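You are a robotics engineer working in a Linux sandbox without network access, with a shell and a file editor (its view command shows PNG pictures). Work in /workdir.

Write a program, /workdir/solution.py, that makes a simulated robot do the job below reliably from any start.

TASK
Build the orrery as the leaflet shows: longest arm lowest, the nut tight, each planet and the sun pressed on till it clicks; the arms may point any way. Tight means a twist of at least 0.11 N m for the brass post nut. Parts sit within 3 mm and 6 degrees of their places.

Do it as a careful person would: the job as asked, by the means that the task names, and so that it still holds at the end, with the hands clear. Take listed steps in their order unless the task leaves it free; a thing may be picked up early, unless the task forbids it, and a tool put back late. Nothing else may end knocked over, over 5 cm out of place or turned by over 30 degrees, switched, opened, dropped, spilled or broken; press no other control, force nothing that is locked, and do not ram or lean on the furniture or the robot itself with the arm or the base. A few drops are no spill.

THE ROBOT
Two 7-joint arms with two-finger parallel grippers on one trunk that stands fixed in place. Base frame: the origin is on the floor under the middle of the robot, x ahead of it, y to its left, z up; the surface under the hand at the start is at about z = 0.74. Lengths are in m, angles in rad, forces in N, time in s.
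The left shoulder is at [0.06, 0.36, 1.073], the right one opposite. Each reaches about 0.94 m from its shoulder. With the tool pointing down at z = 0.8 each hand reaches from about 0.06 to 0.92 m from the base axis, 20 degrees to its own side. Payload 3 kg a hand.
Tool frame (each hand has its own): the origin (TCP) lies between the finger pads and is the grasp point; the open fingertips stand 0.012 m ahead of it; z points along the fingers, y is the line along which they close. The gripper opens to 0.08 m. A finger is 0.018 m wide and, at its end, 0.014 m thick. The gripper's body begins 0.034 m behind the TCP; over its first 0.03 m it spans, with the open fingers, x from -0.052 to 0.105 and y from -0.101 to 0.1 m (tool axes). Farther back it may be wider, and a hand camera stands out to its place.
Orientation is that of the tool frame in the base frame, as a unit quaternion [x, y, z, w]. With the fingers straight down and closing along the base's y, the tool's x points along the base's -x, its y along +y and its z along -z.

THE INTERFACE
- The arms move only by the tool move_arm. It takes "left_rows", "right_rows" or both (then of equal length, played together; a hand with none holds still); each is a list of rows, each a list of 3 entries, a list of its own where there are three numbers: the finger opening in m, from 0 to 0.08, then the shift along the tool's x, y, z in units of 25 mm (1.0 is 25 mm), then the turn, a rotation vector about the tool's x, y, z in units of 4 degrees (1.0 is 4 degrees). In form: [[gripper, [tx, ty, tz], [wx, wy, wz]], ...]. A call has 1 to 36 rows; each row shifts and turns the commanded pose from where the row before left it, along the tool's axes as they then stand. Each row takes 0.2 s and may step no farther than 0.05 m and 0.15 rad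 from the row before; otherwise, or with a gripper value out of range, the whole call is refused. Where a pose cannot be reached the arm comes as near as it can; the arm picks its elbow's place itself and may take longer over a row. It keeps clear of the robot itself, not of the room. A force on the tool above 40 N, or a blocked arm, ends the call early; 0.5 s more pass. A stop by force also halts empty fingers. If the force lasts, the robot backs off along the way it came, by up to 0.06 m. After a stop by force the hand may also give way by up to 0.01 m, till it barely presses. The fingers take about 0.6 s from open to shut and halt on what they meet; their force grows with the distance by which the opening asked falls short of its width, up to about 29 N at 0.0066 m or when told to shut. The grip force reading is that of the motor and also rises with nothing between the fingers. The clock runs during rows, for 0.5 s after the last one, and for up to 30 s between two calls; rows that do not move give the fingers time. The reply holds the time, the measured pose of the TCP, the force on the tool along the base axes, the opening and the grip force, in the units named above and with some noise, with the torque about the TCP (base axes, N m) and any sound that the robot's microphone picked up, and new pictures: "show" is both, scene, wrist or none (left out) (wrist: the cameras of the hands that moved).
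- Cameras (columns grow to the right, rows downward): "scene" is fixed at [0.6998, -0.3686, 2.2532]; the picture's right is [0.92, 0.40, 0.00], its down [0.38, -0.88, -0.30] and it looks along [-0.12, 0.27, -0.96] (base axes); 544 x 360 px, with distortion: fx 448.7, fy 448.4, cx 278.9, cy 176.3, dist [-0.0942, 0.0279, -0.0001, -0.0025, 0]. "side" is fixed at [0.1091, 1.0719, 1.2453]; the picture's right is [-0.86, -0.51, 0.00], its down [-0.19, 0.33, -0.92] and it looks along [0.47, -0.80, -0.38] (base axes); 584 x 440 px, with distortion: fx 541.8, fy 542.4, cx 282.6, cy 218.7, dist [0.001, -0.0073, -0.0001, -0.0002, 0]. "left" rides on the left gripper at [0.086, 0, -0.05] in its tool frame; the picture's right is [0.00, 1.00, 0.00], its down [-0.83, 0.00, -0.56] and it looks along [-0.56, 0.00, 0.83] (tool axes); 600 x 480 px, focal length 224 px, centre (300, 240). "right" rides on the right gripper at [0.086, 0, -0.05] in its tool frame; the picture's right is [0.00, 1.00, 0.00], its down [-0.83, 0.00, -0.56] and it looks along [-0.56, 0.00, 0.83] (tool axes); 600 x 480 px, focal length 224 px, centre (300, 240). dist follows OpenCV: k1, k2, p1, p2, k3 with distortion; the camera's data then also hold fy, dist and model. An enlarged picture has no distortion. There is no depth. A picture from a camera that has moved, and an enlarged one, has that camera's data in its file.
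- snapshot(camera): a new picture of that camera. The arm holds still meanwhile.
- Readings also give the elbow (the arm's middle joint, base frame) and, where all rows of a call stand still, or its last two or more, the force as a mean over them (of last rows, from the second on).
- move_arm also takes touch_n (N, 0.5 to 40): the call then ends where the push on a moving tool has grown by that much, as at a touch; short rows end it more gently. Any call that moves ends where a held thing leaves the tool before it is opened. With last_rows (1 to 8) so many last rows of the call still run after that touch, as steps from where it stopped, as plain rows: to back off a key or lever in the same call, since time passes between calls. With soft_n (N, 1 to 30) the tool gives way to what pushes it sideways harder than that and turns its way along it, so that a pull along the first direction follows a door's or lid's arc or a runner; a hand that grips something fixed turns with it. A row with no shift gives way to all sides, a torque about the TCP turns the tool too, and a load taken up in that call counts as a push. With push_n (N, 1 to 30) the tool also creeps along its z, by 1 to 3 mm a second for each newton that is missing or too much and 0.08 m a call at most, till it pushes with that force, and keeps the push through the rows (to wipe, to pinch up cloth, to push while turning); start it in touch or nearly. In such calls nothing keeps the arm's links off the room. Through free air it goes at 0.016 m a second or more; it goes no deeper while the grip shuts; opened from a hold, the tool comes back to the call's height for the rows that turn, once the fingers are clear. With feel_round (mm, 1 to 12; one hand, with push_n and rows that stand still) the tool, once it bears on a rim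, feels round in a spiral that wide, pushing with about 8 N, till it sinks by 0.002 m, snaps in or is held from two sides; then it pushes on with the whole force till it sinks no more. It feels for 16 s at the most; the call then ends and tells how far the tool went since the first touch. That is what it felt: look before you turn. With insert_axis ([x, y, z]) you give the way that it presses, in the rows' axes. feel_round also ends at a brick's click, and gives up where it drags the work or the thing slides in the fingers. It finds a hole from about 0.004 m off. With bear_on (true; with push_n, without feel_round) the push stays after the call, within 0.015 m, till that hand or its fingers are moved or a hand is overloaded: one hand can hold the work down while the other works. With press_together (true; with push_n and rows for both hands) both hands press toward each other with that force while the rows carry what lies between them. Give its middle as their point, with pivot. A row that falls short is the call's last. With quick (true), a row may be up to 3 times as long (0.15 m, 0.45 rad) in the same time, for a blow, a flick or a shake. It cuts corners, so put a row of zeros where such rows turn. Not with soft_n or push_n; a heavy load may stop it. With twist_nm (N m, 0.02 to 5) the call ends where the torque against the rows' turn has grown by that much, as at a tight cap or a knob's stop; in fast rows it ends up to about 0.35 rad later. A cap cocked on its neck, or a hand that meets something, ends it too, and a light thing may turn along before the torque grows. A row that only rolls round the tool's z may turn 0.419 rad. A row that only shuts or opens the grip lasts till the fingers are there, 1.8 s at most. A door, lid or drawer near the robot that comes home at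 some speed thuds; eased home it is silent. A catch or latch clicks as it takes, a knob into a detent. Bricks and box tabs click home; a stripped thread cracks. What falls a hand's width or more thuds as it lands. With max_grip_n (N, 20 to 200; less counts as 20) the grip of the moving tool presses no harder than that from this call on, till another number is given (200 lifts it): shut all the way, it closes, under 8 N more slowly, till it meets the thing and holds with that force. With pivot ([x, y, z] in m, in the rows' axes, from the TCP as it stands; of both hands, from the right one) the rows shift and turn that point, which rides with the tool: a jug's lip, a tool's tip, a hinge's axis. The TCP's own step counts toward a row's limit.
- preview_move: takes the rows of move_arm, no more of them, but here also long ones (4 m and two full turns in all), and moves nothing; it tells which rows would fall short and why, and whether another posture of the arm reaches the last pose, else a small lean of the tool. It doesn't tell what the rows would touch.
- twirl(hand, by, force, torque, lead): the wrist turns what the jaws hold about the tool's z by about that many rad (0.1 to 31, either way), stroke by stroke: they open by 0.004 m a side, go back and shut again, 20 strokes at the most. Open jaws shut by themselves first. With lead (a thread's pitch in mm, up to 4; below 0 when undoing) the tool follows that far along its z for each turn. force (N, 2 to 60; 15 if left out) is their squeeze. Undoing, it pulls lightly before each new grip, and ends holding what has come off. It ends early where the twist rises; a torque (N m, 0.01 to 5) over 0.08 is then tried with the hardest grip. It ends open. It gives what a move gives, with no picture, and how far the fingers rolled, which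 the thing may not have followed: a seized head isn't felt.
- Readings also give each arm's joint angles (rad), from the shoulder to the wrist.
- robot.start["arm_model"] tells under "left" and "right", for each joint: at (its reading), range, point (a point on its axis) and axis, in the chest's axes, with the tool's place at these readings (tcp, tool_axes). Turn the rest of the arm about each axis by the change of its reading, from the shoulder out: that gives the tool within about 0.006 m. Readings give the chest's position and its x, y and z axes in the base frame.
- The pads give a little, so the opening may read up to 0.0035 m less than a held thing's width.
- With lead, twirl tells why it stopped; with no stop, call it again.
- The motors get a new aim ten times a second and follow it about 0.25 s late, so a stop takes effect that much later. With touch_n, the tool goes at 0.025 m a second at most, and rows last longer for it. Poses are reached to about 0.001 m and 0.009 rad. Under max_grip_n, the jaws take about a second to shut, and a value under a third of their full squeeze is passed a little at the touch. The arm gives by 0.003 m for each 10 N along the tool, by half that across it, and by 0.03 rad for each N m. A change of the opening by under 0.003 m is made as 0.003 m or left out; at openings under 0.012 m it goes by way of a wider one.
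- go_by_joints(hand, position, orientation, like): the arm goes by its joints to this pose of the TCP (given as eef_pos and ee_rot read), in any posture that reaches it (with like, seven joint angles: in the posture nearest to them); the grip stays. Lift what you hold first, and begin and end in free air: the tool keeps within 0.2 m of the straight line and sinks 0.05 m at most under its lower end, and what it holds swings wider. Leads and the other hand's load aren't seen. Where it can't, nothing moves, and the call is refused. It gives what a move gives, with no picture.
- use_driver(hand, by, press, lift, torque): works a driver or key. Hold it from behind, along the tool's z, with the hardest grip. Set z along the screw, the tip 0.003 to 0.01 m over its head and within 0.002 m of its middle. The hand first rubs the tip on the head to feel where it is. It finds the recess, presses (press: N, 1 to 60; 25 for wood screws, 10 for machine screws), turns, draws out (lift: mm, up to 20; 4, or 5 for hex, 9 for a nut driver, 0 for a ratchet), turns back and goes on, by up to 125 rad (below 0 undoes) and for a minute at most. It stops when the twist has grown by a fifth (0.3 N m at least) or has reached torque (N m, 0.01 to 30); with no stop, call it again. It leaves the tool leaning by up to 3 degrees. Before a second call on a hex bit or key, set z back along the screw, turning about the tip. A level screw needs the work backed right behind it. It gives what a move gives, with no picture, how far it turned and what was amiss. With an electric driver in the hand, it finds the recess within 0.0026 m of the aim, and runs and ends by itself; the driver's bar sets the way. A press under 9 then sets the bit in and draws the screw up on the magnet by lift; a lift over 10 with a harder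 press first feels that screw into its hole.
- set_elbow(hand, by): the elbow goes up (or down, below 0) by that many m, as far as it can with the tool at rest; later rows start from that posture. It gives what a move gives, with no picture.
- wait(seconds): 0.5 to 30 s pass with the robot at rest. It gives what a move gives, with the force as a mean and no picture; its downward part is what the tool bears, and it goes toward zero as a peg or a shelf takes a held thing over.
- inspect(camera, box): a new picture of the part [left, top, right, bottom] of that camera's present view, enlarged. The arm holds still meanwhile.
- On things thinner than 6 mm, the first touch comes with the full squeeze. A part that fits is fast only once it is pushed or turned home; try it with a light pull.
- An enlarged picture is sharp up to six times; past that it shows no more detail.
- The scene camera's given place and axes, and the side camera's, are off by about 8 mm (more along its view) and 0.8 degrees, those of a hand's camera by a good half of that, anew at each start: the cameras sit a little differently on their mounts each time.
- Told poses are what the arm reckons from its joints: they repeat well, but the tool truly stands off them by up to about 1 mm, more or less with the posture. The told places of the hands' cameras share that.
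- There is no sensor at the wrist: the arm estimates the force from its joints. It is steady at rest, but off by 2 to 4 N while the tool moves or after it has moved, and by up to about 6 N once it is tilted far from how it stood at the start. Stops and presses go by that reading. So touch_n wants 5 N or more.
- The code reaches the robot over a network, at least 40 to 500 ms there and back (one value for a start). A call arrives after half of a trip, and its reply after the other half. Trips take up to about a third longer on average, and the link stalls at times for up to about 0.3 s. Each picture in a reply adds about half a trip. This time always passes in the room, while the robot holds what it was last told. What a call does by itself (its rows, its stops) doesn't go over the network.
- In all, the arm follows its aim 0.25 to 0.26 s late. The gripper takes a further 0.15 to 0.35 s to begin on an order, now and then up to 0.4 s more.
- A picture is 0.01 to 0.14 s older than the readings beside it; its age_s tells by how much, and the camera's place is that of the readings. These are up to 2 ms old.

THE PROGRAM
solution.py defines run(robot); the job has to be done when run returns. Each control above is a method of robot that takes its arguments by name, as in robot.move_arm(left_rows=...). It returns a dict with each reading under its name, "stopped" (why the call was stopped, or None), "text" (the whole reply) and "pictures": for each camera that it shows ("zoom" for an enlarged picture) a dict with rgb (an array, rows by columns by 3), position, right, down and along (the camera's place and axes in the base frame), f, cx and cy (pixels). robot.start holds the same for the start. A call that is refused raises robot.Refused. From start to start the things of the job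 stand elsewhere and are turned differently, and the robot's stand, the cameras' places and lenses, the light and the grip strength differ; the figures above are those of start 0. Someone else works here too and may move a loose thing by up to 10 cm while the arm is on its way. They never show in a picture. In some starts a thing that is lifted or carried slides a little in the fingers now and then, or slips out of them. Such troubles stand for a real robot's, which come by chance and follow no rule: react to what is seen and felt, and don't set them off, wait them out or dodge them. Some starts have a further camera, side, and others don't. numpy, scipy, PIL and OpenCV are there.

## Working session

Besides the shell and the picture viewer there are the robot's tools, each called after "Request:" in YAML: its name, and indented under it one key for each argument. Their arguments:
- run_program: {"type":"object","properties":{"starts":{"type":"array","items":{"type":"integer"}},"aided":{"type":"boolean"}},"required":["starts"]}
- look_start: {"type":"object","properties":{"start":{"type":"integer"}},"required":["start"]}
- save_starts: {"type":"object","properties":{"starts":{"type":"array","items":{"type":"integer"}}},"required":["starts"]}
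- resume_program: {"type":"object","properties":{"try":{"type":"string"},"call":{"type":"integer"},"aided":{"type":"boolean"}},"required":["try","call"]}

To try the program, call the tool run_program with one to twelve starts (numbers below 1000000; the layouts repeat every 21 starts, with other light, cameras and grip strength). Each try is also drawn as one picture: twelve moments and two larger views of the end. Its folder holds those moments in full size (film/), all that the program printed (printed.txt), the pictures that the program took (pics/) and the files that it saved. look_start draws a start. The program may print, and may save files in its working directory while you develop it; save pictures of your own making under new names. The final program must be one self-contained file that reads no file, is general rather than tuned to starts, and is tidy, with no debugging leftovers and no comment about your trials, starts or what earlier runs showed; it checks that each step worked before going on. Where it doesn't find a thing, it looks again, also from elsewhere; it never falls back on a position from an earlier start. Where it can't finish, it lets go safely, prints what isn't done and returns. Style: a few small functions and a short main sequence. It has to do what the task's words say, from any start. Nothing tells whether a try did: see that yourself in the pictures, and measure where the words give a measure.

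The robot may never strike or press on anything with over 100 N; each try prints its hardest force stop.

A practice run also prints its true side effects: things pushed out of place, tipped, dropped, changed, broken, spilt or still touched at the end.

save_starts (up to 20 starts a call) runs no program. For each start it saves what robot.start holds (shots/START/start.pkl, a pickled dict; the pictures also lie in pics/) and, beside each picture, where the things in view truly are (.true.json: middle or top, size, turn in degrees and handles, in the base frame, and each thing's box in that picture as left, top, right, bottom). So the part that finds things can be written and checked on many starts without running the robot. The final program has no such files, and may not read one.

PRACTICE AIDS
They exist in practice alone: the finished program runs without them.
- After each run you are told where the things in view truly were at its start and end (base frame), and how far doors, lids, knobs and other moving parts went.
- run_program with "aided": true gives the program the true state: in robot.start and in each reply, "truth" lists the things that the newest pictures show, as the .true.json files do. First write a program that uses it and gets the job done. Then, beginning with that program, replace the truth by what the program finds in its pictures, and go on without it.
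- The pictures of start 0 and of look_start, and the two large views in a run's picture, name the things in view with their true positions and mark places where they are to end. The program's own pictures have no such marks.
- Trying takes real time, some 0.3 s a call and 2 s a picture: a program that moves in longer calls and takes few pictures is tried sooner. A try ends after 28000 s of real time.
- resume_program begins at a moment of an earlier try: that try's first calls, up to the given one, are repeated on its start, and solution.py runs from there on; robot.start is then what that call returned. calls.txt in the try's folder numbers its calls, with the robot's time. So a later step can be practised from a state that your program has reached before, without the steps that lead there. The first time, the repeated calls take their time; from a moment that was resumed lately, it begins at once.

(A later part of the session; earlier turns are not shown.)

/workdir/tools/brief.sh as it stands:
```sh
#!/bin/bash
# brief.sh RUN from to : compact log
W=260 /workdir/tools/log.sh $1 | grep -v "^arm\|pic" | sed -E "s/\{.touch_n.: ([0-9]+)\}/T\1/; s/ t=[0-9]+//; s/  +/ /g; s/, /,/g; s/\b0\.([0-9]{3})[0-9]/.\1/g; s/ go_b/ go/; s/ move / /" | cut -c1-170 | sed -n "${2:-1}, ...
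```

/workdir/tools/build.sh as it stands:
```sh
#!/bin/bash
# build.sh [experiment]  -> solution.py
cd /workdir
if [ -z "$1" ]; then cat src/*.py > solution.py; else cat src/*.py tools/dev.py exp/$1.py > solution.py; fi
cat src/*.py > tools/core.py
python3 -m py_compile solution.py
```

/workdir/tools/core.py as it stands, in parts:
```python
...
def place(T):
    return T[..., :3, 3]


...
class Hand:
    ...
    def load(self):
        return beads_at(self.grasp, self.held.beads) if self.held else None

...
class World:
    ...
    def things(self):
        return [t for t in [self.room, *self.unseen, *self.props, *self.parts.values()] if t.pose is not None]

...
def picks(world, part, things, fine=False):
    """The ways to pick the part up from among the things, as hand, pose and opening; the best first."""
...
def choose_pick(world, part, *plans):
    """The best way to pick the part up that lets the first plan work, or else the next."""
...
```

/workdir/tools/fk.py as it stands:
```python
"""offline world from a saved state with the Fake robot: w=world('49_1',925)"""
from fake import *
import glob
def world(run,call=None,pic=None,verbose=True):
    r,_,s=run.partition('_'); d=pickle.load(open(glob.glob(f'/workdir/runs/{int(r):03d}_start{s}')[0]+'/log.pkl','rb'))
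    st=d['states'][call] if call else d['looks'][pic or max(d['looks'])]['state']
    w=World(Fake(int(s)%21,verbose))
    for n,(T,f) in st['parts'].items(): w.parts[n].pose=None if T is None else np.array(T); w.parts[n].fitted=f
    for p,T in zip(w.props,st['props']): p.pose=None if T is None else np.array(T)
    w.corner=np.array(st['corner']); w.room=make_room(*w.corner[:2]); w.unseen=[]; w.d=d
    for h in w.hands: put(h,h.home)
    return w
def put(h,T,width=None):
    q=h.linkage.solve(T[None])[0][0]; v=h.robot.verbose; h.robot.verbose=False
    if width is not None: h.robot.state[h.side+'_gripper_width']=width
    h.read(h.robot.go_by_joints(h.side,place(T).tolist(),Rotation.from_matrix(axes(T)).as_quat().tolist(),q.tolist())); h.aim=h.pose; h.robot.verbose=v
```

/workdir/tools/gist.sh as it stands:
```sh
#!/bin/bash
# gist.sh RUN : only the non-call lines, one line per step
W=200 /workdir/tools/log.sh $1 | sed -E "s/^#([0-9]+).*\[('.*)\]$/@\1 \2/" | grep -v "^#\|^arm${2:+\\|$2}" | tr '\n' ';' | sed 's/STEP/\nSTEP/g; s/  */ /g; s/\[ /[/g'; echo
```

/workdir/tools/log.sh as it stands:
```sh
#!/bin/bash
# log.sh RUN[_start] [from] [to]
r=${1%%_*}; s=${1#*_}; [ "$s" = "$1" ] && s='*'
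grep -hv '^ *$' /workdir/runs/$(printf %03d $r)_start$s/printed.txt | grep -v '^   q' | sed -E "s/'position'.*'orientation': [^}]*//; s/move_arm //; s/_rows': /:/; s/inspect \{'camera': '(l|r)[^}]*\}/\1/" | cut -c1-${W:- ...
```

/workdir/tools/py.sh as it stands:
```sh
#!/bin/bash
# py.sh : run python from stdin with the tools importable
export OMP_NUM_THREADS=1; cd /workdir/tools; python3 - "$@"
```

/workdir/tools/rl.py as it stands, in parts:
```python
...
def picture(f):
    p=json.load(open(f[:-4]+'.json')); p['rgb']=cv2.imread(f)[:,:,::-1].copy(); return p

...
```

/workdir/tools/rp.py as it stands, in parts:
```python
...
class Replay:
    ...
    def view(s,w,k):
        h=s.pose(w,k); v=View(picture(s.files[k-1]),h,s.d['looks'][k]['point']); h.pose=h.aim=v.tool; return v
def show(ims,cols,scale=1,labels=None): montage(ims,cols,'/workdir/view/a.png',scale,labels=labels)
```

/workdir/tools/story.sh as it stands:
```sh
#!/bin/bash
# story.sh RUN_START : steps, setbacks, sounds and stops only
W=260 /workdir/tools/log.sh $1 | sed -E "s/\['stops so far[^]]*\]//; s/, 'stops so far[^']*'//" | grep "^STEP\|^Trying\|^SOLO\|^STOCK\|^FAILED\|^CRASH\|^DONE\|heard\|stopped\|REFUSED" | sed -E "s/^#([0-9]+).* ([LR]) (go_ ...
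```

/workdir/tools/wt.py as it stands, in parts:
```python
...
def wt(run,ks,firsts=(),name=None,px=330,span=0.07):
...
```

```bash
cd /workdir; tools/py.sh <<E
from rp import *
R=Replay('55_0')
show([picture(R.files[k-1])['rgb'] for k in (105,108,109,110,111,112)],3,0.7,labels=[105,108,109,110,111,112])
E
```

```text
(no output)
```

View /workdir/view/a.png

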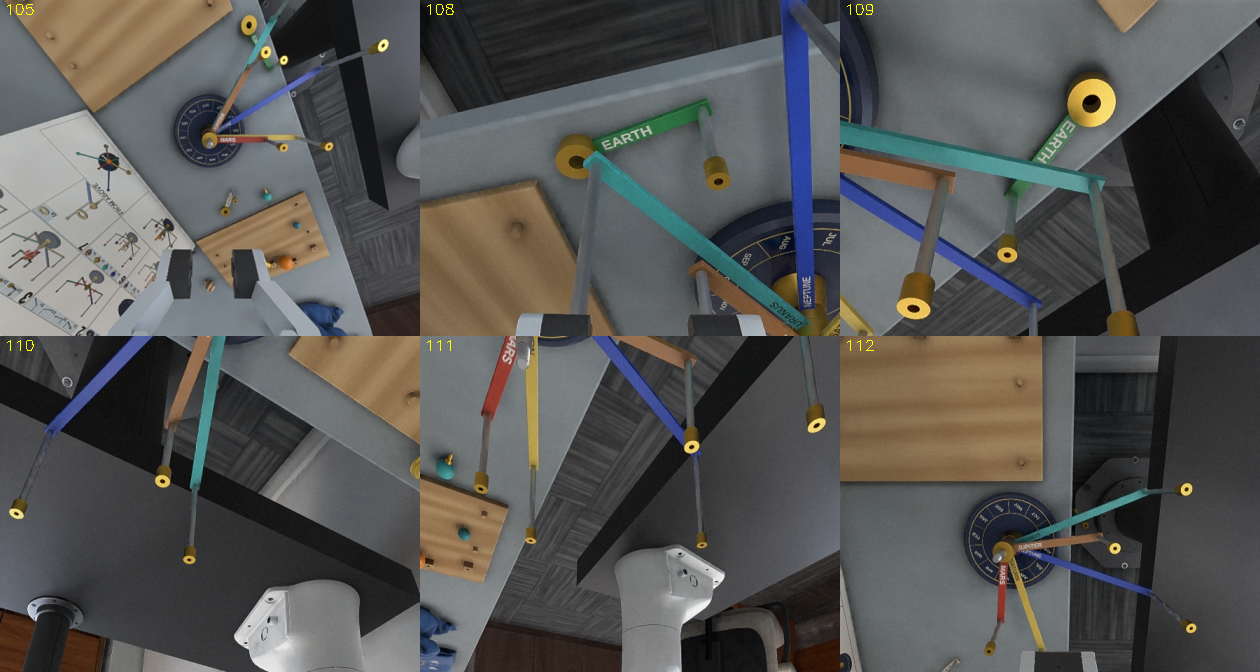

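```bash
cd /workdir; tools/story.sh 55_6 | cut -c1-700;  tools/brief.sh 55_6 | awk '/STEP neptune arm/{f=1} f' | grep -v "^regrasp\|^close" | cut -c1-100 | head -120
```

```text
SOLO STOCK missing [] |neptune arm 59 !the neptune arm does not slide on. !the stand is not where it was. !the neptune arm cannot be made out in the fingers. @225L thud 2x !the neptune arm is nowhere to be seen. FAILED Budget() 
STEP neptune arm at call 59
#60 R go [.339,-.380,1.1201] y0 p-0 F [0,0,0] w .069 cpu82 
#61 L go [.401,.238,.900] y-135 p30 F [0,2,3] w .069 
#63 L go [.382,.157,.909] y135 p20 F [2,2,0] w .069 
#65 L [.382,.157,0.91] y135 p20 F [2,2,0] w .055 cpu3 
#66 L go [.350,.186,.821] y-150 p22 F [0,0,0] w .055 
#67 L T9 [.351,.186,.760] y-150 p22 F [1,2,3] w .055 
#68 L [.351,.186,.760] y-150 p22 F [1,2,3] w .038 
#69 L T12 [.351,.186,.820] y-150 p22 F [0,1,-1] w .038 
#70 L go [.350,0.187,.910] y-150 p22 F [1,2,-2] w .038 
#71 L go [.604,.237,.822] y-60 p21 F [0,0,-1] w .038 
#72 L T9 [.603,.237,.762] y-60 p21 F [0,0,1] w .038 
#73 L [.603,0.238,.762] y-60 p21 F [0,0,1] w .049 
#74 L [.595,.252,.804] y-60 p21 F [3,0,0] w .049 
#75 L go [.581,.276,0.912] y-60 p20 F [1,0,-2] w .049 
#77 L go [.620,.233,.917] y165 p10 F [0,0,0] w .049 
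#79 L go [.572,.317,1.0218] y165 p20 F [2,1,0] w .049 
#81 L go [.450,.393,1.0354] y-60 p10 F [3,0,1] w .049 
#83 L [.450,.392,1.0351] y-60 p10 F [3,0,1] w .027 cpu3 
#84 L go [.594,0.34,.922] y89 p0 F [0,0,1] w .027 
#85 L T9 [.593,.340,.862] y89 p0 F [2,0,2] w .027 
#86 L [.593,.340,.862] y89 p0 F [2,0,2] w .010 
#87 L T12 [.593,0.34,.922] y89 p0 F [1,1,-3] w .010 
#88 L go [.280,0.124,1.0171] y-90 p-0 F [3,0,-1] w .010 
#89 R go [.483,.051,0.998] y75 p40 F [0,0,1] w .069 
base 0.36
watch 0.43 [-0.2 1.8 -0.8]
miss [-1.85 0.99 18.24] 0.5
#92 L [.276,.124,1.0089] y-90 p0 F [2,0,1] w .010 
#93 L [.277,.125,1.0001] y-90 p0 F [1,0,1] w .010 
watch 0.47 [-0.1 1.7 -1. ]
miss [ 1.3 -0.55 1.55] 0.7
#96 L [.277,.125,1.0086] y-90 p1 F [1,1,-2] w .010 
#97 L [.278,.127,.999] y-90 p1 F [1,0,1] w .010 
watch 0.47 [ 0. 1.6 -1.2]
miss [ 0.09 -1.04 1.97] 0.1
#100 L [.276,.125,1.0086] y-90 p1 F [2,1,-2] w .010 
#101 L [.278,.126,1.0] y-90 p1 F [2,0,0] w .010 
watch 0.47 [ 0.1 1.5 -1.3]
miss [-0.74 1.01 3.03] 0.5
#104 L [.276,.125,1.0087] y-90 p1 F [1,2,-2] w .010 
#105 L [.278,.125,1.0] y-90 p1 F [0,2,0] w .010 
watch 0.46 [ 0.1 1.5 -1.4]
miss [0.91 0.62 1.51] 0.3
#108 L [.276,.125,1.0082] y-90 p1 F [0,2,-2] w .010 
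#109 L [.277,.126,.999] y-90 p1 F [0,1,2] w .010 
base 0.46
watch 0.49 [ 0.5 1.3 -2. ]
miss [ 0.75 -0.39 2.64] 0.1
#112 L [.277,.124,1.0081] y-90 p1 F [0,2,-2] w .010 
#113 L [.278,.126,0.999] y-90 p1 F [0,0,0] w .010 
watch 0.48 [ 0.4 1.2 -2.1]
miss [-0.16 0.09 2.07] 0.0
#116 L T9 [.278,.126,0.977] y-90 p1 F [1,-1,2] w .010 
base 0.32
watch 0.48 [-0.5 0. 1.1]
past [-5.9 -3.9 22.9] -0.1
#119 L [0.279,.126,1.0053] y-90 p1 F [0,-1,-2] w .010 
base 0.45
watch 0.47 [ 0.1 1.2 -2. ]
miss [-4.35 -0.92 17.87] 1.9
#122 L [.276,.125,1.0056] y-90 p1 F [1,0,-1] w .010 
#123 L [.278,.126,.996] y-90 p1 F [0,0,1] w .010 
watch 0.49 [-0. 1.2 -2.1]
miss [-0.22 -0.41 2.24] 0.1
#126 L [.276,0.125,1.0058] y-90 p1 F [0,2,-2] w .010 
#127 L [.278,.126,0.997] y-90 p1 F [0,1,1] w .010 
watch 0.5 [ 0.2 1.2 -2. ]
miss [-0.31 -0.06 2.24] 0.2
#130 L T9 [.277,.126,.975] y-91 p1 F [2,1,2] w .010 
base 0.31
watch 0.38 [ 0.5 1. -0.3]
past [-2.7 -2.6 20.6] 0.5
#133 L [.278,0.126,1.0035] y-90 p1 F [2,1,-2] w .010 
base 0.38
watch 0.5 [ 2.1 1.2 -2.3]
miss [ 3.5 -0.23 8.75] 0.6
#136 L [.279,.124,1.0059] y-90 p1 F [2,1,-1] w .010 cpu2 
#137 L [.281,.125,.997] y-90 p1 F [1,0,1] w .010 
watch 0.48 [ 2.3 1.2 -2.3]
miss [ 0.12 -1.27 3.21] 0.2
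#140 L [.280,.122,1.0053] y-90 p1 F [2,2,-3] w .010 
#141 L [.281,.124,.996] y-90 p1 F [1,1,0] w .010 
watch 0.48 [ 2.4 1.2 -2.2]
miss [0.18 0.52 2.84] 0.1
#144 L [.280,0.123,1.0048] y-90 p1 F [2,2,-2] w .010 
#145 L [.282,.124,.996] y-90 p1 F [0,0,1] w .010 
watch 0.48 [ 2.3 1.2 -2.3]
miss [-0.2 -0.19 2.2 ] 0.1
#148 L T9 [.281,.124,.974] y-90 p0 F [1,0,3] w 0.011 
base 0.35
watch 0.5 [ 0.7 1.6 -0.1]
past [-9.5 -4.1 23.7] 0.7
#151 L [.282,.124,1.0025] y-90 p0 F [2,0,-2] w .010 
base 0.43
watch 0.46 [ 2. -0. -2.9]
miss [-0.09 -3. 7.94] 0.2
#154 L [.279,.120,1.0049] y-90 p0 F [2,1,-2] w .010 
#155 L [.281,.121,.996] y-90 p0 F [1,0,0] w .010 
watch 0.48 [ 1.9 -0.1 -3.1]
miss [-0.24 0.35 1.44] 0.2
#158 L [.279,.120,1.0046] y-90 p1 F [1,1,-3] w .010 
#159 L [.280,.122,0.996] y-90 p1 F [1,0,0] w .010 
watch 0.48 [ 1.7 -0.2 -3.3]
miss [0.05 0.19 2.69] 0.2
#162 L T9 [.280,.122,0.974] y-90 p1 F [0,1,1] w 0.011 
base 0.37
watch 0.5 [0.2 1.3 0.5]
past [-9.3 -4.9 24.7] 0.6
#165 L [.281,.122,1.0018] y-90 p1 F [2,1,-2] w .010 
base 0.37
watch 0.45 [ 3.1 -0.3 -2.4]
#168 L [.281,.122,1.0175] y-90 p1 F [2,1,-3] w .010 
Trying again: the neptune arm does not slide on.
#169 L go [0.531,.492,1.1202] y-90 p1 F [1,0,0] w .010 
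#170 L go [.530,.492,0.89] y-90 p1 F [1,1,1] w .010 
#171 R go [.529,.120,1.0677] y-0 p-10 F [-1,0,-2] w .069 
dial 1.0 [0.503 0.125 .759]
#173 R go [.340,-.380,1.1201] y0 p0 F [0,0,0] w .069 
#174 L go [.530,.491,.980] y-90 p1 F [1,1,-2] w .010 
```

```bash
cd /workdir; grep "^#\(9[0-9]\|1[0-3][0-9]\) pic" runs/055_start6/printed.txt | awk '{printf "%s=%s ",$1,$2}'; tools/py.sh <<E
from wt import *
ims=wt('55_6',[38,40,48,50,52],[38,48,52],px=300)
show(ims,4)
E
```

```text
#90=pic35 #91=pic36 #94=pic37 #95=pic38 #98=pic39 #99=pic40 #102=pic41 #103=pic42 #106=pic43 #107=pic44 #110=pic45 #111=pic46 #114=pic47 #115=pic48 #117=pic49 #118=pic50 #120=pic51 #121=pic52 #124=pic53 #125=pic54 #128=pic55 #129=pic56 #131=pic57 #132=pic58 #134=pic59 #135=pic60 #138=pic61 #139=pic62 38 neptune arm base 0.32
regrasp 0.2 0.22 1.8 2.5
watch 0.28 [-1.  -2.4  1.9]
FAIL the neptune arm cannot be made out in the fingers
    miss [-218.83   -8.61   36.24] 40.8 eye [-1.  -2.4  1.9] grasp [-8.3 -4.2 -6. ] 1.9 1.3s
40 neptune arm watch 0.28 [-0.9 -2.4  2. ]
FAIL the neptune arm cannot be made out in the fingers
    miss [-218.89   -8.77   35.8 ] 40.6 eye [-0.9 -2.4  2. ] grasp [0.7 0.  0. ] 0.2 0.2s
48 neptune arm base 0.36
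regrasp 0.21 0.28 1.0 21.1
watch 0.38 [ 0.2 -0.1  0.5]
    miss [-207.27   46.73   15.55] 62.3 eye [ 0.2 -0.1  0.5] grasp [20.6 -6.8  9.2] 21.7 1.1s
50 neptune arm watch 0.27 [ 0.2 -0.1  0.5]
FAIL the neptune arm cannot be made out in the fingers
    miss [-207.65   47.15   15.84] 62.5 eye [ 0.2 -0.1  0.5] grasp [-0.2  0.3 -0.3] 0.2 0.1s
52 neptune arm base 0.44
regrasp 0.27 0.25 1.1 2.0
watch 0.42 [-0.1 -1.2  0.7]
    miss [-211.24   45.13   20.64] 62.9 eye [-0.1 -1.2  0.7] grasp [-3.5  3.  -4.9] 1.2 0.9s
```

```bash
cd /workdir; tools/py.sh <<E
from wt import *
ims=wt('55_6',[35,37,39,47,49],[35,49],px=300)
show(ims,4)
E
```

```text
35 neptune arm base 0.36
regrasp 0.49 0.51 0.9 0.5
watch 0.43 [-0.2  1.8 -0.8]
    miss [-1.35  0.99 18.24] 0.5 eye [-0.2  1.8 -0.8] grasp [2.  0.3 2.3] 0.8 1.9s
37 neptune arm watch 0.47 [-0.1  1.7 -1. ]
    miss [ 1.8  -0.55  1.55] 0.7 eye [-0.1  1.7 -1. ] grasp [ 0.2 -0.5 -0.2] 0.1 0.2s
39 neptune arm watch 0.47 [ 0.   1.6 -1.2]
    miss [ 0.59 -1.04  1.97] 0.1 eye [ 0.   1.6 -1.2] grasp [ 0.1 -0.1  0. ] 0.1 0.2s
47 neptune arm watch 0.49 [ 0.1  1.5 -1.3]
    miss [0.4  0.2  1.42] 0.0 eye [ 0.1  1.5 -1.3] grasp [ 0.  -0.1  0.3] 0.1 0.2s
49 neptune arm base 0.33
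regrasp 0.19 0.53 2.6 4.7
watch 0.48 [-1.5  1.   0. ]
    miss [-6.08 -4.23  2.55] 4.1 eye [-1.5  1.   0. ] grasp [  4.4   4.1 -19.6] 3.6 1.6s
```

View /workdir/view/a.png

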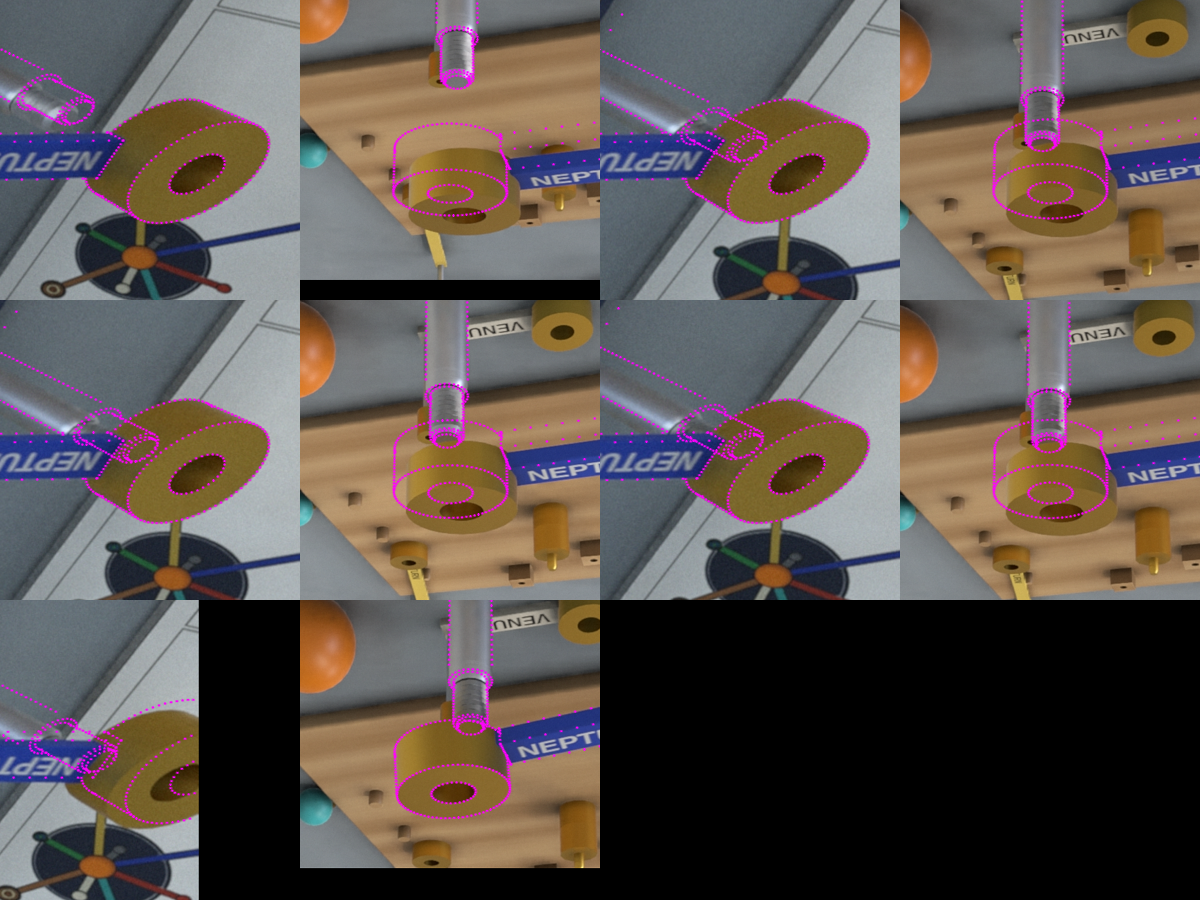

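```bash
cd /workdir; for s in 22 25 24 7 13 23; do echo "== $s"; tools/story.sh 55_$s | sed -E 's/@[0-9]+[LR] stopped //g; s/\{[^}]*\}//g' | cut -c1-1300; done; tail -3 runs/055_start23/printed.txt | cut -c1-200;  tail -2 runs/055_start23/calls.txt; ls runs/055_start23
```

```text
== 22
STOCK missing [] |neptune arm 59 |uranus arm 94 |saturn arm 137 |jupiter arm 167 |mars arm 207 |earth arm 245 |venus arm 277 |mercury arm 320 |nut 356 #429 t=1026 R twir  [0.6024, 0.115, 0.8986] y110 p0 F [0, 1, 0] w 0.0336  ['fingers rolled: 4.084', 'strokes: 4', 'stopped: the twist at the wrist rose to the torque asked for'] #430 t=1040 R twir  [0.6025, 0.1154, 0.8986] y94 p0 F [0, 2, 0] w 0.0344  ['fingers rolled: 0.035', 'strokes: 2', 'stopped: the twist at the wrist rose to the torque asked for'] |sun 439 @484L snap |mars 494 @543R snap |earth 557 FAILED Failed('the earth would not go on') 
== 25
STOCK missing [] |neptune arm 59 !the neptune arm cannot be lined up. |uranus arm 173 |saturn arm 209 |jupiter arm 246 |mars arm 278 |earth arm 310 |venus arm 351 |mercury arm 394 |nut 427 #473 t=990 L twir  [0.6067, 0.0018, 0.8974] y-176 p-1 F [0, 0, 0] w 0.0346  ['fingers rolled: 2.601', 'strokes: 3', 'stopped: the twist at the wrist rose to the torque asked for'] #474 t=1004 L twir  [0.6067, 0.002, 0.8976] y161 p-1 F [0, 0, 1] w 0.0346  ['fingers rolled: 0.279', 'strokes: 2', 'stopped: the twist at the wrist rose to the torque asked for'] |sun 482 @518L snap |mars 528 !the mars has turned too far in the fingers. !the mars has left the fingers. !the mars has left the fingers. FAILED Failed('the mars would not go on') 
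== 24
STOCK missing [] |neptune arm 60 |uranus arm 99 |saturn arm 130 |jupiter arm 164 |mars arm 199 !the mars arm has left the fingers. 11x !no hand can pick up the mars arm. FAILED Failed('the mars arm would not go on') 
== 7
SOLO STOCK missing [] |neptune arm 59 |uranus arm 126 |saturn arm 166 |jupiter arm 209 |mars arm 252 |earth arm 283 |venus arm 314 |mercury arm 344 |nut 379 12x !no hand can pick up the nut. FAILED Failed('the nut would not go on') 
== 13
SOLO STOCK missing [] |neptune arm 59 |uranus arm 121 |saturn arm 156 |jupiter arm 187 |mars arm 226 |earth arm 256 |venus arm 299 |mercury arm 329 |nut 361 #425 t=989 R twir  [0.6231, 0.1274, 0.8947] y105 p1 F [1, -1, 1] w 0.0336  ['fingers rolled: 4.084', 'strokes: 4', 'stopped: the twist at the wrist rose to the torque asked for'] #426 t=1002 R twir  [0.6232, 0.1271, 0.8946] y93 p1 F [2, -1, 1] w 0.0345  ['fingers rolled: 0.017', 'strokes: 2', 'stopped: the twist at the wrist rose to the torque asked for'] |sun 435 @475L snap |mars 485 @547R snap |earth 562 !the earth cannot be lined up. !no camera gets a view of [0.624 0.127 0.84 ]. @637 refused @639 refused !the earth has turned too far in the fingers. @719L snap |venus 731 !the venus has turned too far in the fingers. @782R snap |mercury 796 @829L snap |neptune 839 @854 refused @884R snap |uranus 898 2x !the uranus did not click. !the uranus has turned too far in the fingers. @1131R snap |saturn 1145 2x !the saturn has turned too far in the fingers. @1180L thud !the saturn has left the fingers. 11x !no hand can pick up the saturn. FAILED Failed('the saturn would not go on') 
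== 23
SOLO STOCK missing [] |neptune arm 59 |uranus arm 90 |saturn arm 129 
#132 t=317 L go_b  [0.8022, 0.4093, 0.9971] y-75 p10 F [2, 0, 1] w 0.0215  
#133 pic56 left  
close saturn arm 0.75
132 316.6 s go_by_joints
133 317.0 s inspect
calls.txt
film
film.png
pics
printed.txt
solution.py
```

```bash
cd /workdir; tools/build.sh; cat tools/fake.py | head -60; tools/py.sh <<E
from fk import *
import resource,tracemalloc,time
d=pickle.load(open('/workdir/runs/054_start2/log.pkl','rb')); ks=sorted(d['states']); print(ks)
w=world('54_2',ks[2],verbose=False)
print('rss',resource.getrusage(0).ru_maxrss//1024)
tracemalloc.start()
p=w.parts['saturn arm']
for name,f in (('clear',lambda:[picks(w,q,w.things()) for q in [p]]),('fine',lambda:picks(w,p,w.things(),True)),('choose',lambda:choose_pick(w,p,plan_fit,plan_rest)),('finesun',lambda:picks(w,w.parts['sun'],w.things(),True))):
    tracemalloc.reset_peak(); t=time.time(); f(); print(name,tracemalloc.get_traced_memory()[1]//2**20,'MB',round(time.time()-t,1))
E
dmesg 2>/dev/null | tail -5; cat /sys/fs/cgroup/memory.events 2>/dev/null
```

```text
"""A stand-in robot that only moves (no physics, no pictures), for trying the planner offline."""
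import sys,pickle,time,json; sys.path.insert(0,'/workdir/tools')
from core import *
np.set_printoptions(precision=3,suppress=True,linewidth=170)
class Fake:
    class Refused(Exception): pass
    def __init__(s,n,verbose=False):
        s.start=pickle.load(open(f'/workdir/shots/{n}/start.pkl','rb')); s.state={k:v for k,v in s.start.items() if k!='pictures'}; s.verbose=verbose; s.n=0
        s.link={k:Linkage(s.start,k) for k in ('left','right')}
    def go_by_joints(s,hand,position,orientation,like):
        s.n+=1; s.state.update({hand+'_eef_pos':position,hand+'_ee_rot':orientation,hand+'_joint angles':like,'stopped':None,'text':''})
        R=Rotation.from_quat(orientation).as_matrix()
        if s.verbose: print('  ',hand,np.array(position),f"y{heading(np.cross(R[:, 1], UP)):.0f} p{np.degrees(np.arctan2(-R[2, 0], -R[2, 2])):.0f}",np.round(like,1))
        return dict(s.state)
[59, 102, 141, 186, 227, 269, 301, 348, 384, 494, 556, 616]
rss 90
clear 43 MB 0.5
fine 1869 MB 10.6
choose 1869 MB 10.9
finesun 1870 MB 26.3
```

```bash
cd /workdir; tools/py.sh <<E
from rp import *
ims=[]
for r,n in (('55_24','mars arm'),('55_7','nut'),('55_13','saturn')):
    R=Replay(r); k=max(R.d['looks']); w=R.world(k); p=w.parts[n]
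    print(r,k,np.round(p.pose,3)[:3], w.corner, [np.round(place(t.pose),3) for t in w.props])
    for j in (k-1,k):
        v=R.view(w,j); ims.append(v.rgb)
show(ims,4,0.55)
E
tools/brief.sh 55_24 | awk '/STEP mars arm/{f=1} f' | head -24 | cut -c1-130
```

```text
55_24 104 [[-0.355  0.085  0.931  0.483]
 [ 0.93   0.13   0.343  0.421]
 [-0.092  0.988 -0.126  0.763]] [ 0.342 -0.586  0.74 ] [array([0.553, 0.391, 0.74 ]), array([ 0.554, -0.251,  0.74 ]), array([0.73 , 0.061, 0.74 ]), array([0.543, 0.795, 0.74 ])]
55_7 168 [[-0.018 -0.076 -0.997  0.724]
 [-0.224 -0.971  0.079  0.369]
 [-0.974  0.224  0.     0.76 ]] [ 0.482 -0.632  0.74 ] [array([0.702, 0.342, 0.74 ]), array([ 0.703, -0.302,  0.74 ]), array([0.884, 0.042, 0.74 ]), array([0.693, 0.747, 0.74 ])]
55_13 405 [[ 0.454 -0.275 -0.847  0.758]
 [-0.135 -0.961  0.24  -0.536]
 [-0.88   0.005 -0.474  0.751]] [ 0.39  -0.534  0.74 ] [array([0.603, 0.44 , 0.74 ]), array([ 0.594, -0.217,  0.74 ]), array([0.786, 0.158, 0.74 ]), array([0.591, 0.847, 0.74 ])]
STEP mars arm at call 199
#200 L go [.454,.535,.940] y-165 p30 F [-2,1,-1] w .021 
#202 L go [.341,.600,.940] y-75 p30 F [-1,1,1] w .021 
close mars arm 0.83
#204 L [0.34,.601,.940] y-75 p30 F [0,1,-1] w .027 cpu4 
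#205 L go [.361,.563,.873] y3 p-0 F [0,2,-2] w .027 
#206 L T9 [.361,.563,.813] y3 p-0 F [-1,1,0] w .027 
#207 L [.361,.563,.813] y3 p-0 F [-1,1,0] w .010 
#208 L T12 [.361,.563,.872] y3 p-0 F [0,0,0] w .010 
#209 L go [.439,.477,.895] y17 p-0 F [0,-1,0] w 0.0 ['stopped (left hand): the held thing left the tool; the commanded pose is now
Trying again: the mars arm has left the fingers.
#210 L go [0.44,.477,.936] y17 p-0 F [1,-1,-2] w 0.0 
#211 L go [.423,.482,1.0349] y-60 p20 F [-2,-2,-1] w 0.0 
#213 L go [.446,.396,1.0432] y75 p10 F [-1,3,-1] w 0.0 
close mars arm 0.82
#215 L go [.484,.409,.905] y75 p6 F [0,1,0] w 0.0 cpu3 
#217 L go [.525,.500,.936] y-135 p10 F [1,0,-2] w 0.0 
close mars arm 0.82
#219 L go [0.57,.546,.890] y-135 p16 F [-3,1,1] w 0.0 cpu3 
#221 L go [0.474,.494,.936] y-30 p10 F [-1,0,0] w 0.0 
close mars arm 0.81
#223 L go [.455,.557,.914] y-60 p30 F [0,0,-1] w 0.0 cpu3 
#225 L go [0.486,.448,.936] y60 p10 F [0,0,-2] w 0.0 
close mars arm 0.87
```

View /workdir/view/a.png

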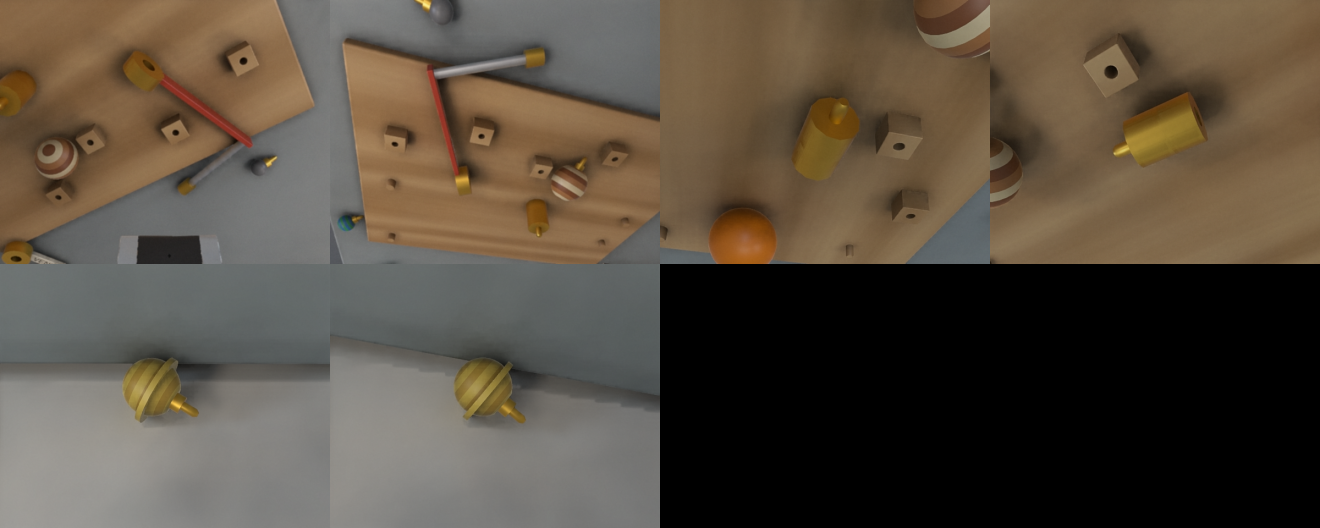

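```bash
cd /workdir; for s in 13 25 8 9 5 12; do echo "== $s"; tools/gist.sh 55_$s "dial\|seated\|close\|regrasp" | grep "too far\|not click\|lined up" | grep -v "^STEP neptune arm" | sed -E "s/watch ([0-9.]+) \[[^]]*\]/w\1/g; s/miss /m/g; s/Trying again: /!/g; s/; the commanded pose[^;]*;/;/g" | cut -c1-1500; done
```

```text
== 13
STEP earth at call 562;base 0.97;peg 2.4 3.2 [-0.4 0.8 0.4];w0.73;m[2.01 -2.52 21.87] 1.8;w0.72;m[-1.64 -0.7 2.08] 0.4;w0.73;m[-0.94 -0.19 2.71] 0.7;w0.7;m[-1.27 -0.78 2.05] 0.1;w0.71;m[-1.11 -0.54 2.35] 0.2;base 0.9;peg 1.4 2.5 [0.4 -0.8 -0.8];w0.85;m[-1.88 -0.77 2.26] 1.4;w0.72;m[-0.81 -0.87 1.53] 0.9;w0.83;m[-1.33 0.07 2.7 ] 0.8;w0.86;!the earth cannot be lined up.;!no camera gets a view of [0.624 0.127 0.84 ].;base 0.97;peg 6.5 5.4 [-0.5 -1.7 0.4];w0.84;m[-0.04 0.92 22.55] 2.9;w0.84;m[0.24 0.4 2.6 ] 0.1;w0.83;m[-0. -0.62 1.61] 0.1;w0.83;m[-0.41 0.75 2.84] 0.1;w0.83;m[-0.3 -0.46 1.89] 0.2;base 0.92;peg 1.8 12.6 [0. 0. 0.];w0.78;m[-3.69 1.7 2. ] 10.2;!the earth has turned too far in the fingers.;base 0.9;peg 6.5 4.6 [-1.4 -1. 1.5];w0.78;m[0.1 2.57 21.78] 1.4;w0.81;m[-0.51 0.03 2.76] 0.9;w0.82;m[0.31 -0.1 1.63] 0.2;w0.76;m[-0.02 -0.09 1.9 ] 0.7;@719 'heard: snap';
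STEP venus at call 731;base 0.95;peg 5.5 26.2 [-0.3 0.8 -0.8];w0.79;m[-5.15 -9.1 22.68] 27.1;!the venus has turned too far in the fingers.;base 0.83;peg 8.6 3.1 [-0.3 0.8 -0. ];w0.72;m[-2.05 -2.6 20.37] 2.8;w0.76;m[0.2 0.07 1.89] 1.2;w0.8;m[-0.37 -0.2 1.76] 2.0;w0.79;m[-0.3 -0.57 2.48] 0.3;w0.78;m[-0.11 -0.02 1.89] 0.3;@782 'heard: snap';
STEP uranus at call 898;base 0.95;peg 4.1 8.6 [0. 0. -0.4];w0.76;m[0.53 2.07 22.29] 6.1;w0.77;m[0.37 -0.19 2.17] 0.4;w0.78;m[-0.18 -0.42 1.74] 0.1;w0.78;m[0.04 0.38 2.38] 0.2;w0.74;m[0.74 -1. 2.67] 0.8;w0.77;m[-0.37 0.33 1.76] 0.1;w0.78;m[0.32 0.6 2.3 ] 0.1;w0.77;m[-0.29 -0.19 2.72] 0.1;!the uranus did not click.;base 0.94;peg 3.2 0.2 [1. -0.7 0.4];w0.75;m[0.83 -1.59 23.08] 2.1;w0.82;m[-1.59 0.19 1.44] 0.5;w0.77;m[0.83 0.43 2.73] 0.6;w0.8;m[0.13 -0.37 1.85] 0.2;w0.78;m[-0.58 -0.66 2.2 ] 0.4;w0.74;m[-0.7 0.51 2.12] 0.1;w0.77;m[0.28 -0.64 2.47] 0.1;w0.74;m[-0.6 0.64 1.7 ] 0.1;w0.76;m[0.17 -0.32 2.48] 0.5;!the uranus did not click.;base 0.93;peg 0.4 53.9 [-1.6 -1.3 1.5];w0.84;m[-17.28 2.77 34.58] 58.1;!the uranus has turned too far in the fingers.;base 0.95;peg 6.8 3.9 [-0.5 1.4 0.8];w0.8;m[1.85 -0.95 22.52] 1.5;w0.76;m[-0.75 0.43 1.95] 0.3;w0.8;m[-0.25 0.41 2.52] 0.4;w0.78;m[-0.15 0.22 2. ] 0.3;w0.81;m[1.1 -0.4 1.8] 0.7;w0.79;m[0.66 -0.48 2.38] 0.4;w0.77;m[-0.54 0.37 2.02] 0.4;w0.8;m[-0.26 0.11 1.94] 0.9;@1131 'heard: snap';
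STEP saturn at call 1145;base 0.87;peg 1.5 63.6 [2.4 -2.3 -0.7];w0.49;m[12.55 -12.86 34.44] 65.5;!the saturn has turned too far in the fingers.;base 0.85;peg 1.9 17.0 [-2.1 2.3 -2.5];w0.55;m[4.38 2.67 20.12] 20.2;!the saturn has turned too far in the fingers.;@1180 'heard: thud', 'stopped (right hand): the held thing left the tool;!the saturn has left the fingers.;!no hand can pick up the saturn.;!no hand can pick up the saturn.;!no hand can pick up the saturn.;!no hand can pick up the saturn.;!no hand can pick up the saturn.;!no hand can pick up the saturn.;!no hand can pick up the saturn.;!no hand can pick up the saturn.;!no hand can pick up the saturn.;!no hand can pick up the saturn.;!no hand can pick up the saturn.;FAILED Failed('the saturn would not go on');
== 25
STEP mars at call 528;base 0.85;peg 8.1 3.2 [0.4 -0.2 -0.4];w0.83;m[2.27 -1.37 23.27] 1.9;w0.79;m[6.6 0.55 1.86] 0.3;w0.75;m[2.04 -0.47 2.44] 1.2;w0.81;m[1.68 0.8 1.9 ] 0.5;w0.79;m[0.28 0.51 2.44] 0.3;base 0.9;peg 4.3 7.3 [-1. -2.2 -0.8];w0.8;m[-1.47 -0.11 1.62] 1.8;w0.8;m[0.19 0.13 2.35] 0.8;w0.75;m[0.64 0.26 2.75] 1.5;w0.77;m[0.47 0.05 2.79] 1.3;w0.73;m[-0.3 -0.56 1.53] 0.7;w0.57;m[-0.42 0.26 2.02] 0.3;w0.73;m[1.6 0.69 1.06] 1.2;base 0.72;peg 3.7 2.6 [-0.2 0.5 -0. ];w0.76;m[0.8 -0.15 1.64] 2.5;!the mars has turned too far in the fingers.;@694 'stopped in row 3 (right hand): the held thing left the tool;!the mars has left the fingers.;@740 'stopped in row 2 (right hand): the held thing left the tool;!the mars has left the fingers.;FAILED Failed('the mars would not go on');
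== 8
STEP jupiter at call 885;@886 'stops so far: 1, the hardest at 40 N';@888 'stops so far: 1, the hardest at 40 N';@890 'stops so far: 1, the hardest at 40 N';@891 'stops so far: 1, the hardest at 40 N';@892 'stops so far: 1, the hardest at 40 N';@893 'stops so far: 1, the hardest at 40 N';@894 'stops so far: 1, the hardest at 40 N';@895 'stops so far: 1, the hardest at 40 N';@896 'stops so far: 1, the hardest at 40 N';@898 'stops so far: 1, the hardest at 40 N';@899 'stops so far: 1, the hardest at 40 N';base 0.94;peg 6.1 32.2 [-0.9 -1.4 0.4];w0.85;m[-12.63 10.39 27.42] 33.2;@902 'stops so far: 1, the hardest at 40 N';!the jupiter has turned too far in the fingers.;@903 'stops so far: 1, the hardest at 40 N';@904 'stops so far: 1, the hardest at 40 N';@905 'stops so far: 1, the hardest at 40 N';@906 'stops so far: 1, the hardest at 40 N';@907 'stops so far: 1, the hardest at 40 N';@909 'stops so far: 1, the hardest at 40 N';@910 'stops so far: 1, the hardest at 40 N';@911 'stops so far: 1, the hardest at 40 N';@912 'stops so far: 1, the hardest at 40 N';@913 'stops so far: 1, the hardest at 40 N';@914 'stops so far: 1, the hardest at 40 N';@915 'stops so far: 1, the hardest at 40 N';@916 'stops so far: 1, the hardest at 40 N';@918 'stops so far: 1, the hardest at 40 N';@920 'stops so far: 1, the hardest at 40 N';@921 'stops so far: 1, the hardest at 40 N';@922 'stops so far: 1, the hardest at 40 N';@923 'stops so far: 1, the hardest at 40 N';@924 'stops so far: 1, the hardest 
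== 9
STEP venus at call 619;!the left hand finds no clear way to [0.596 0.111 0.945].;!the left hand finds no clear way to [0.595 0.115 0.946].;!the left hand finds no clear way to [0.595 0.116 0.946].;base 0.95;peg 7.3 17.3 [3.7 -0.6 -0.6];w0.78;m[1.24 -0.48 21.22] 16.5;w0.73;m[-0.74 -0.24 2. ] 0.3;w0.75;m[-0.39 -0.13 2.63] 0.3;w0.65;m[-1.2 0.16 2.34] 0.4;!the venus has turned too far in the fingers.;base 0.8;peg 5.6 8.3 [1.4 -1.1 -3.5];w0.67;m[-0.19 -2.06 18.05] 8.6;w0.68;m[-2.24 0.64 2.91] 0.6;w0.69;m[-0.46 -0.14 2.08] 0.3;w0.67;m[0.72 0.22 2.21] 0.3;w0.69;m[-0.35 0.37 1.79] 0.5;w0.65;m[-1.98 0.59 2.57] 1.1;!the venus has turned too far in the fingers.;base 0.89;peg 7.2 9.5 [1.2 -1.6 0.9];w0.71;m[-3.72 -1.77 23.76] 11.0;w0.72;m[1.14 0.34 1.34] 0.1;w0.71;m[0.03 -0.02 2.78] 0.4;w0.71;m[-0.05 -0.1 2.78] 0.9;!the venus did not click.;base 0.69;peg 9.2 2.2 [-1.9 3.5 -1.3];w0.72;m[-0.76 -4.28 20.05] 2.9;w0.71;m[-1.07 0.35 2.05] 0.4;w0.69;m[-0.43 0.5 2.08] 0.3;w0.74;m[-0. -0.14 2.41] 0.6;w0.78;m[-1.11 0.08 2.15] 1.3;w0.73;m[-0.33 0.03 2.11] 0.6;@834 'heard: snap';
== 5
STEP earth at call 582;base 0.95;peg 7.6 5.0 [0.9 -0.9 -0.4];w0.82;m[-0.08 1.5 21.88] 3.4;w0.84;m[0.19 0.24 2.11] 0.3;w0.74;m[0.17 0.32 2.21] 0.5;w0.75;m[-0.32 -0.55 1.79] 0.1;w0.76;m[-0.26 -0.35 2.15] 0.4;w0.72;m[0.15 0.18 2.51] 0.3;!the earth did not click.;base 0.97;peg 8.4 5.0 [-0.7 0.6 -0. ];w0.81;m[0.45 0.48 21.29] 0.8;w0.8;m[-0.17 -0.13 2.12] 0.4;w0.78;m[-0.53 -0.19 2.11] 0.9;w0.76;m[0.47 0.95 2.43] 0.2;w0.77;m[0.44 -0.09 1.77] 0.5;w0.74;m[-0.44 0.15 2.07] 0.1;!the earth did not click.;!the right arm does not go to [0.567 0.008 0.872].;base 0.94;peg 7.7 5.2 [0.5 -2. 0.1];w0.82;m[-1.67 0.19 20.45] 1.9;w0.85;m[0.08 0.16 2.01] 0.4;w0.83;m[-0.04 0.03 2.22] 0.6;@772 'heard: snap';
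== 12
STEP venus at call 598;base 0.84;peg 7.2 2.9 [-1.1 -1.2 -0. ];w0.75;m[-0.58 1.13 20.54] 2.1;w0.71;m[0.74 0.39 1.8 ] 0.5;w0.71;m[-0.02 0.44 2.93] 0.1;w0.71;m[0.73 -0.18 2.1 ] 0.2;w0.7;m[-0.33 0.63 2.15] 0.2;base 0.77;peg 4.4 0.8 [0.5 0.1 0. ];w0.73;m[0.2 -0.43 2.15] 0.5;!the venus did not click.;base 0.97;peg 6.7 7.7 [-0. 0. 0.4];w0.78;m[-6.63 -1.66 21.62] 6.5;w0.74;m[1.2 1.69 1.67] 1.0;w0.77;m[0.38 -0.16 2.36] 0.1;w0.71;m[-0.01 -0.39 1.99] 0.1;w0.69;m[-0.07 0.16 1.95] 0.4;@685 'heard: snap';
```

```bash
cd /workdir; tools/brief.sh 55_13 | awk '/STEP uranus at/{f=1} f' | grep -v "^regrasp\|^close\|^base\|^peg" | cut -c1-90 | sed -n 12,100p
```

```text
#915 L [.769,.260,.755] y1 p21 F [-2,3,1] w .020 
#916 L T12 [.770,0.26,.815] y1 p21 F [0,4,-2] w .020 
#917 L go [.769,.260,1.0458] y1 p21 F [-1,3,-1] w .020 
#918 L go [.611,-.153,.825] y-30 p20 F [-2,3,-1] w .020 
#919 L T9 [.610,-.154,.765] y-30 p20 F [-2,4,0] w .020 
#920 L [.610,-.154,.765] y-30 p20 F [-2,4,0] w .031 
#921 L [.596,-.146,.806] y-30 p20 F [-2,2,-1] w .031 
#922 L go [.588,0.184,1.0669] y-13 p10 F [-1,2,0] w .031 
#923 L go [.340,0.38,1.1205] y-0 p0 F [0,3,0] w .031 
#924 R go [0.57,-.156,.903] y-0 p20 F [1,-1,1] w 0.03 
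#926 R go [.617,-.166,.908] y135 p10 F [1,-1,-1] w 0.03 
#928 R [.617,-.166,.908] y135 p10 F [1,0,-1] w .038 cpu3 
#929 R go [.612,-0.156,.823] y14 p0 F [1,0,1] w .038 
#930 R T9 [.612,-.155,.763] y14 p-0 F [2,-1,0] w .038 
#931 R [.612,-.155,.763] y14 p-0 F [2,-1,0] w .020 
#932 R T12 [0.612,-.156,.823] y14 p-0 F [1,-2,0] w .020 
#933 L [.340,.379,1.1206] y0 p0 F [-2,4,0] w .014 
#934 L go [.405,.009,.897] y-150 p-92 F [-1,3,-1] w .014 
#935 L go [.406,.009,.856] y-150 p-92 F [-2,4,0] w .014 
#937 R go [.444,.030,0.937] y151 p35 F [0,-3,-1] w .020 
watch 0.76 [0.4 1.7 0.6]
miss [ 0.53 2.07 22.29] 6.1
#940 R [.445,.029,.926] y151 p33 F [-1,0,0] w .020 
#941 R [.444,0.031,0.917] y151 p33 F [-1,0,0] w .020 
watch 0.77 [0.4 1.8 0.7]
miss [ 0.37 -0.19 2.17] 0.4
#944 R [.445,.028,.925] y151 p33 F [-1,-1,0] w .020 
#945 R [.444,.031,.916] y151 p33 F [-1,-2,-1] w .020 
watch 0.78 [0.2 1.8 0.6]
miss [-0.18 -0.42 1.74] 0.1
#948 R [.445,.028,.925] y151 p33 F [0,-1,-2] w .020 
#949 R [.444,.030,.917] y151 p33 F [-2,-1,-1] w .020 
watch 0.78 [0.1 1.7 0.6]
miss [0.04 0.38 2.38] 0.2
#952 L [.429,.019,.857] y-149 p-92 F [-2,3,0] w .014 
#953 L [.446,.029,.857] y-149 p-92 F [-1,3,0] w .014 
#954 L [.446,.029,.857] y-149 p-92 F [-1,3,0] w .004 
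watch 0.74 [0.1 1.8 1. ]
miss [ 0.74 -1. 2.67] 0.8
#957 R [.446,.027,.925] y151 p34 F [-2,-3,-3] w .020 
#958 R [.445,.028,.916] y151 p34 F [0,-2,-2] w .020 
watch 0.77 [0.2 1.8 1. ]
miss [-0.37 0.33 1.76] 0.1
#961 R [.446,.027,.926] y151 p34 F [-1,-1,-3] w .020 
#962 R [.444,.028,.916] y151 p34 F [0,-1,-1] w .020 
watch 0.78 [0.1 1.8 1. ]
miss [0.32 0.6 2.3 ] 0.1
#965 R [0.446,0.028,.925] y151 p34 F [-1,-2,-2] w .020 
#966 R [.445,.029,.917] y151 p34 F [0,-2,0] w .020 
watch 0.77 [0.1 1.9 0.9]
miss [-0.29 -0.19 2.72] 0.1
#969 R [.445,.029,.914] y151 p34 F [-1,-2,0] w .020 
#970 R [.445,0.029,.913] y151 p34 F [0,-2,-1] w .020 
#971 R [.445,.028,.911] y151 p34 F [0,-1,-1] w .020 
#972 R [.445,0.029,.910] y151 p34 F [0,-2,0] w .020 
#973 R [.445,.028,.909] y151 p34 F [1,-2,0] w .020 
#974 R [.446,.029,.907] y151 p34 F [0,-1,1] w .020 
#975 R [.446,.029,.906] y151 p34 F [1,-2,3] w .020 
#976 R [.446,.029,.906] y151 p34 F [1,0,4] w .020 
#977 R [.446,.029,.906] y151 p34 F [-3,-3,9] w .020 
#978 R [.446,.029,.905] y151 p34 F [-3,-4,11] w .020 
#979 R [0.446,.029,.905] y151 p34 F [-2,-3,14] w .020 
#980 R [.445,.029,.904] y151 p34 F [-3,-4,17] w .020 
#981 R [.445,.029,.904] y151 p34 F [-6,-6,20] w .020 
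#982 R [.445,0.029,.936] y151 p34 F [-1,-2,-1] w .020 
#983 L [.446,.030,.858] y-149 p-92 F [0,4,-1] w .015 
#984 L [.407,.007,.856] y-149 p-92 F [0,4,0] w .015 
Trying again: the uranus did not click.
#985 R go [.623,-.266,1.0402] y106 p34 F [-1,-2,-1] w .020 
#986 R go [.623,-.266,.809] y106 p34 F [-1,-2,-1] w .020 
#987 L go [.408,.007,1.007] y-149 p-92 F [-2,2,-2] w .015 
#988 L go [.493,.113,.973] y-120 p-41 F [-1,3,-1] w .015 
#989 L go [.651,.176,1.065] y-120 p10 F [-2,3,-2] w .015 
dial 0.79 [.623 .127 .759]
#991 L [.651,.176,1.065] y-120 p10 F [-2,3,-2] w .015 cpu3 
#992 L go [.492,.114,.974] y-119 p-42 F [0,5,-1] w .015 
#993 L go [.406,.009,1.0075] y-150 p-92 F [-1,3,-2] w .015 
#994 L go [.406,.009,.857] y-150 p-92 F [-1,4,-1] w .015 
#996 R go [.444,.031,.937] y151 p33 F [-1,0,-2] w .020 
watch 0.75 [1. 1.4 0.9]
miss [ 0.83 -1.59 23.08] 2.1
#999 R [.446,.028,.925] y152 p31 F [-1,-2,-1] w .020 
#1000 R [.446,.029,.916] y151 p32 F [0,0,-1] w .020 
watch 0.82 [1. 1.6 0.7]
miss [-1.59 0.19 1.44] 0.5
#1003 R [.444,.029,.926] y151 p31 F [0,-1,-1] w .020 
#1004 R [.443,.030,.917] y151 p31 F [0,0,-2] w .020 
watch 0.77 [1. 1.8 0.5]
miss [0.83 0.43 2.73] 0.6
```

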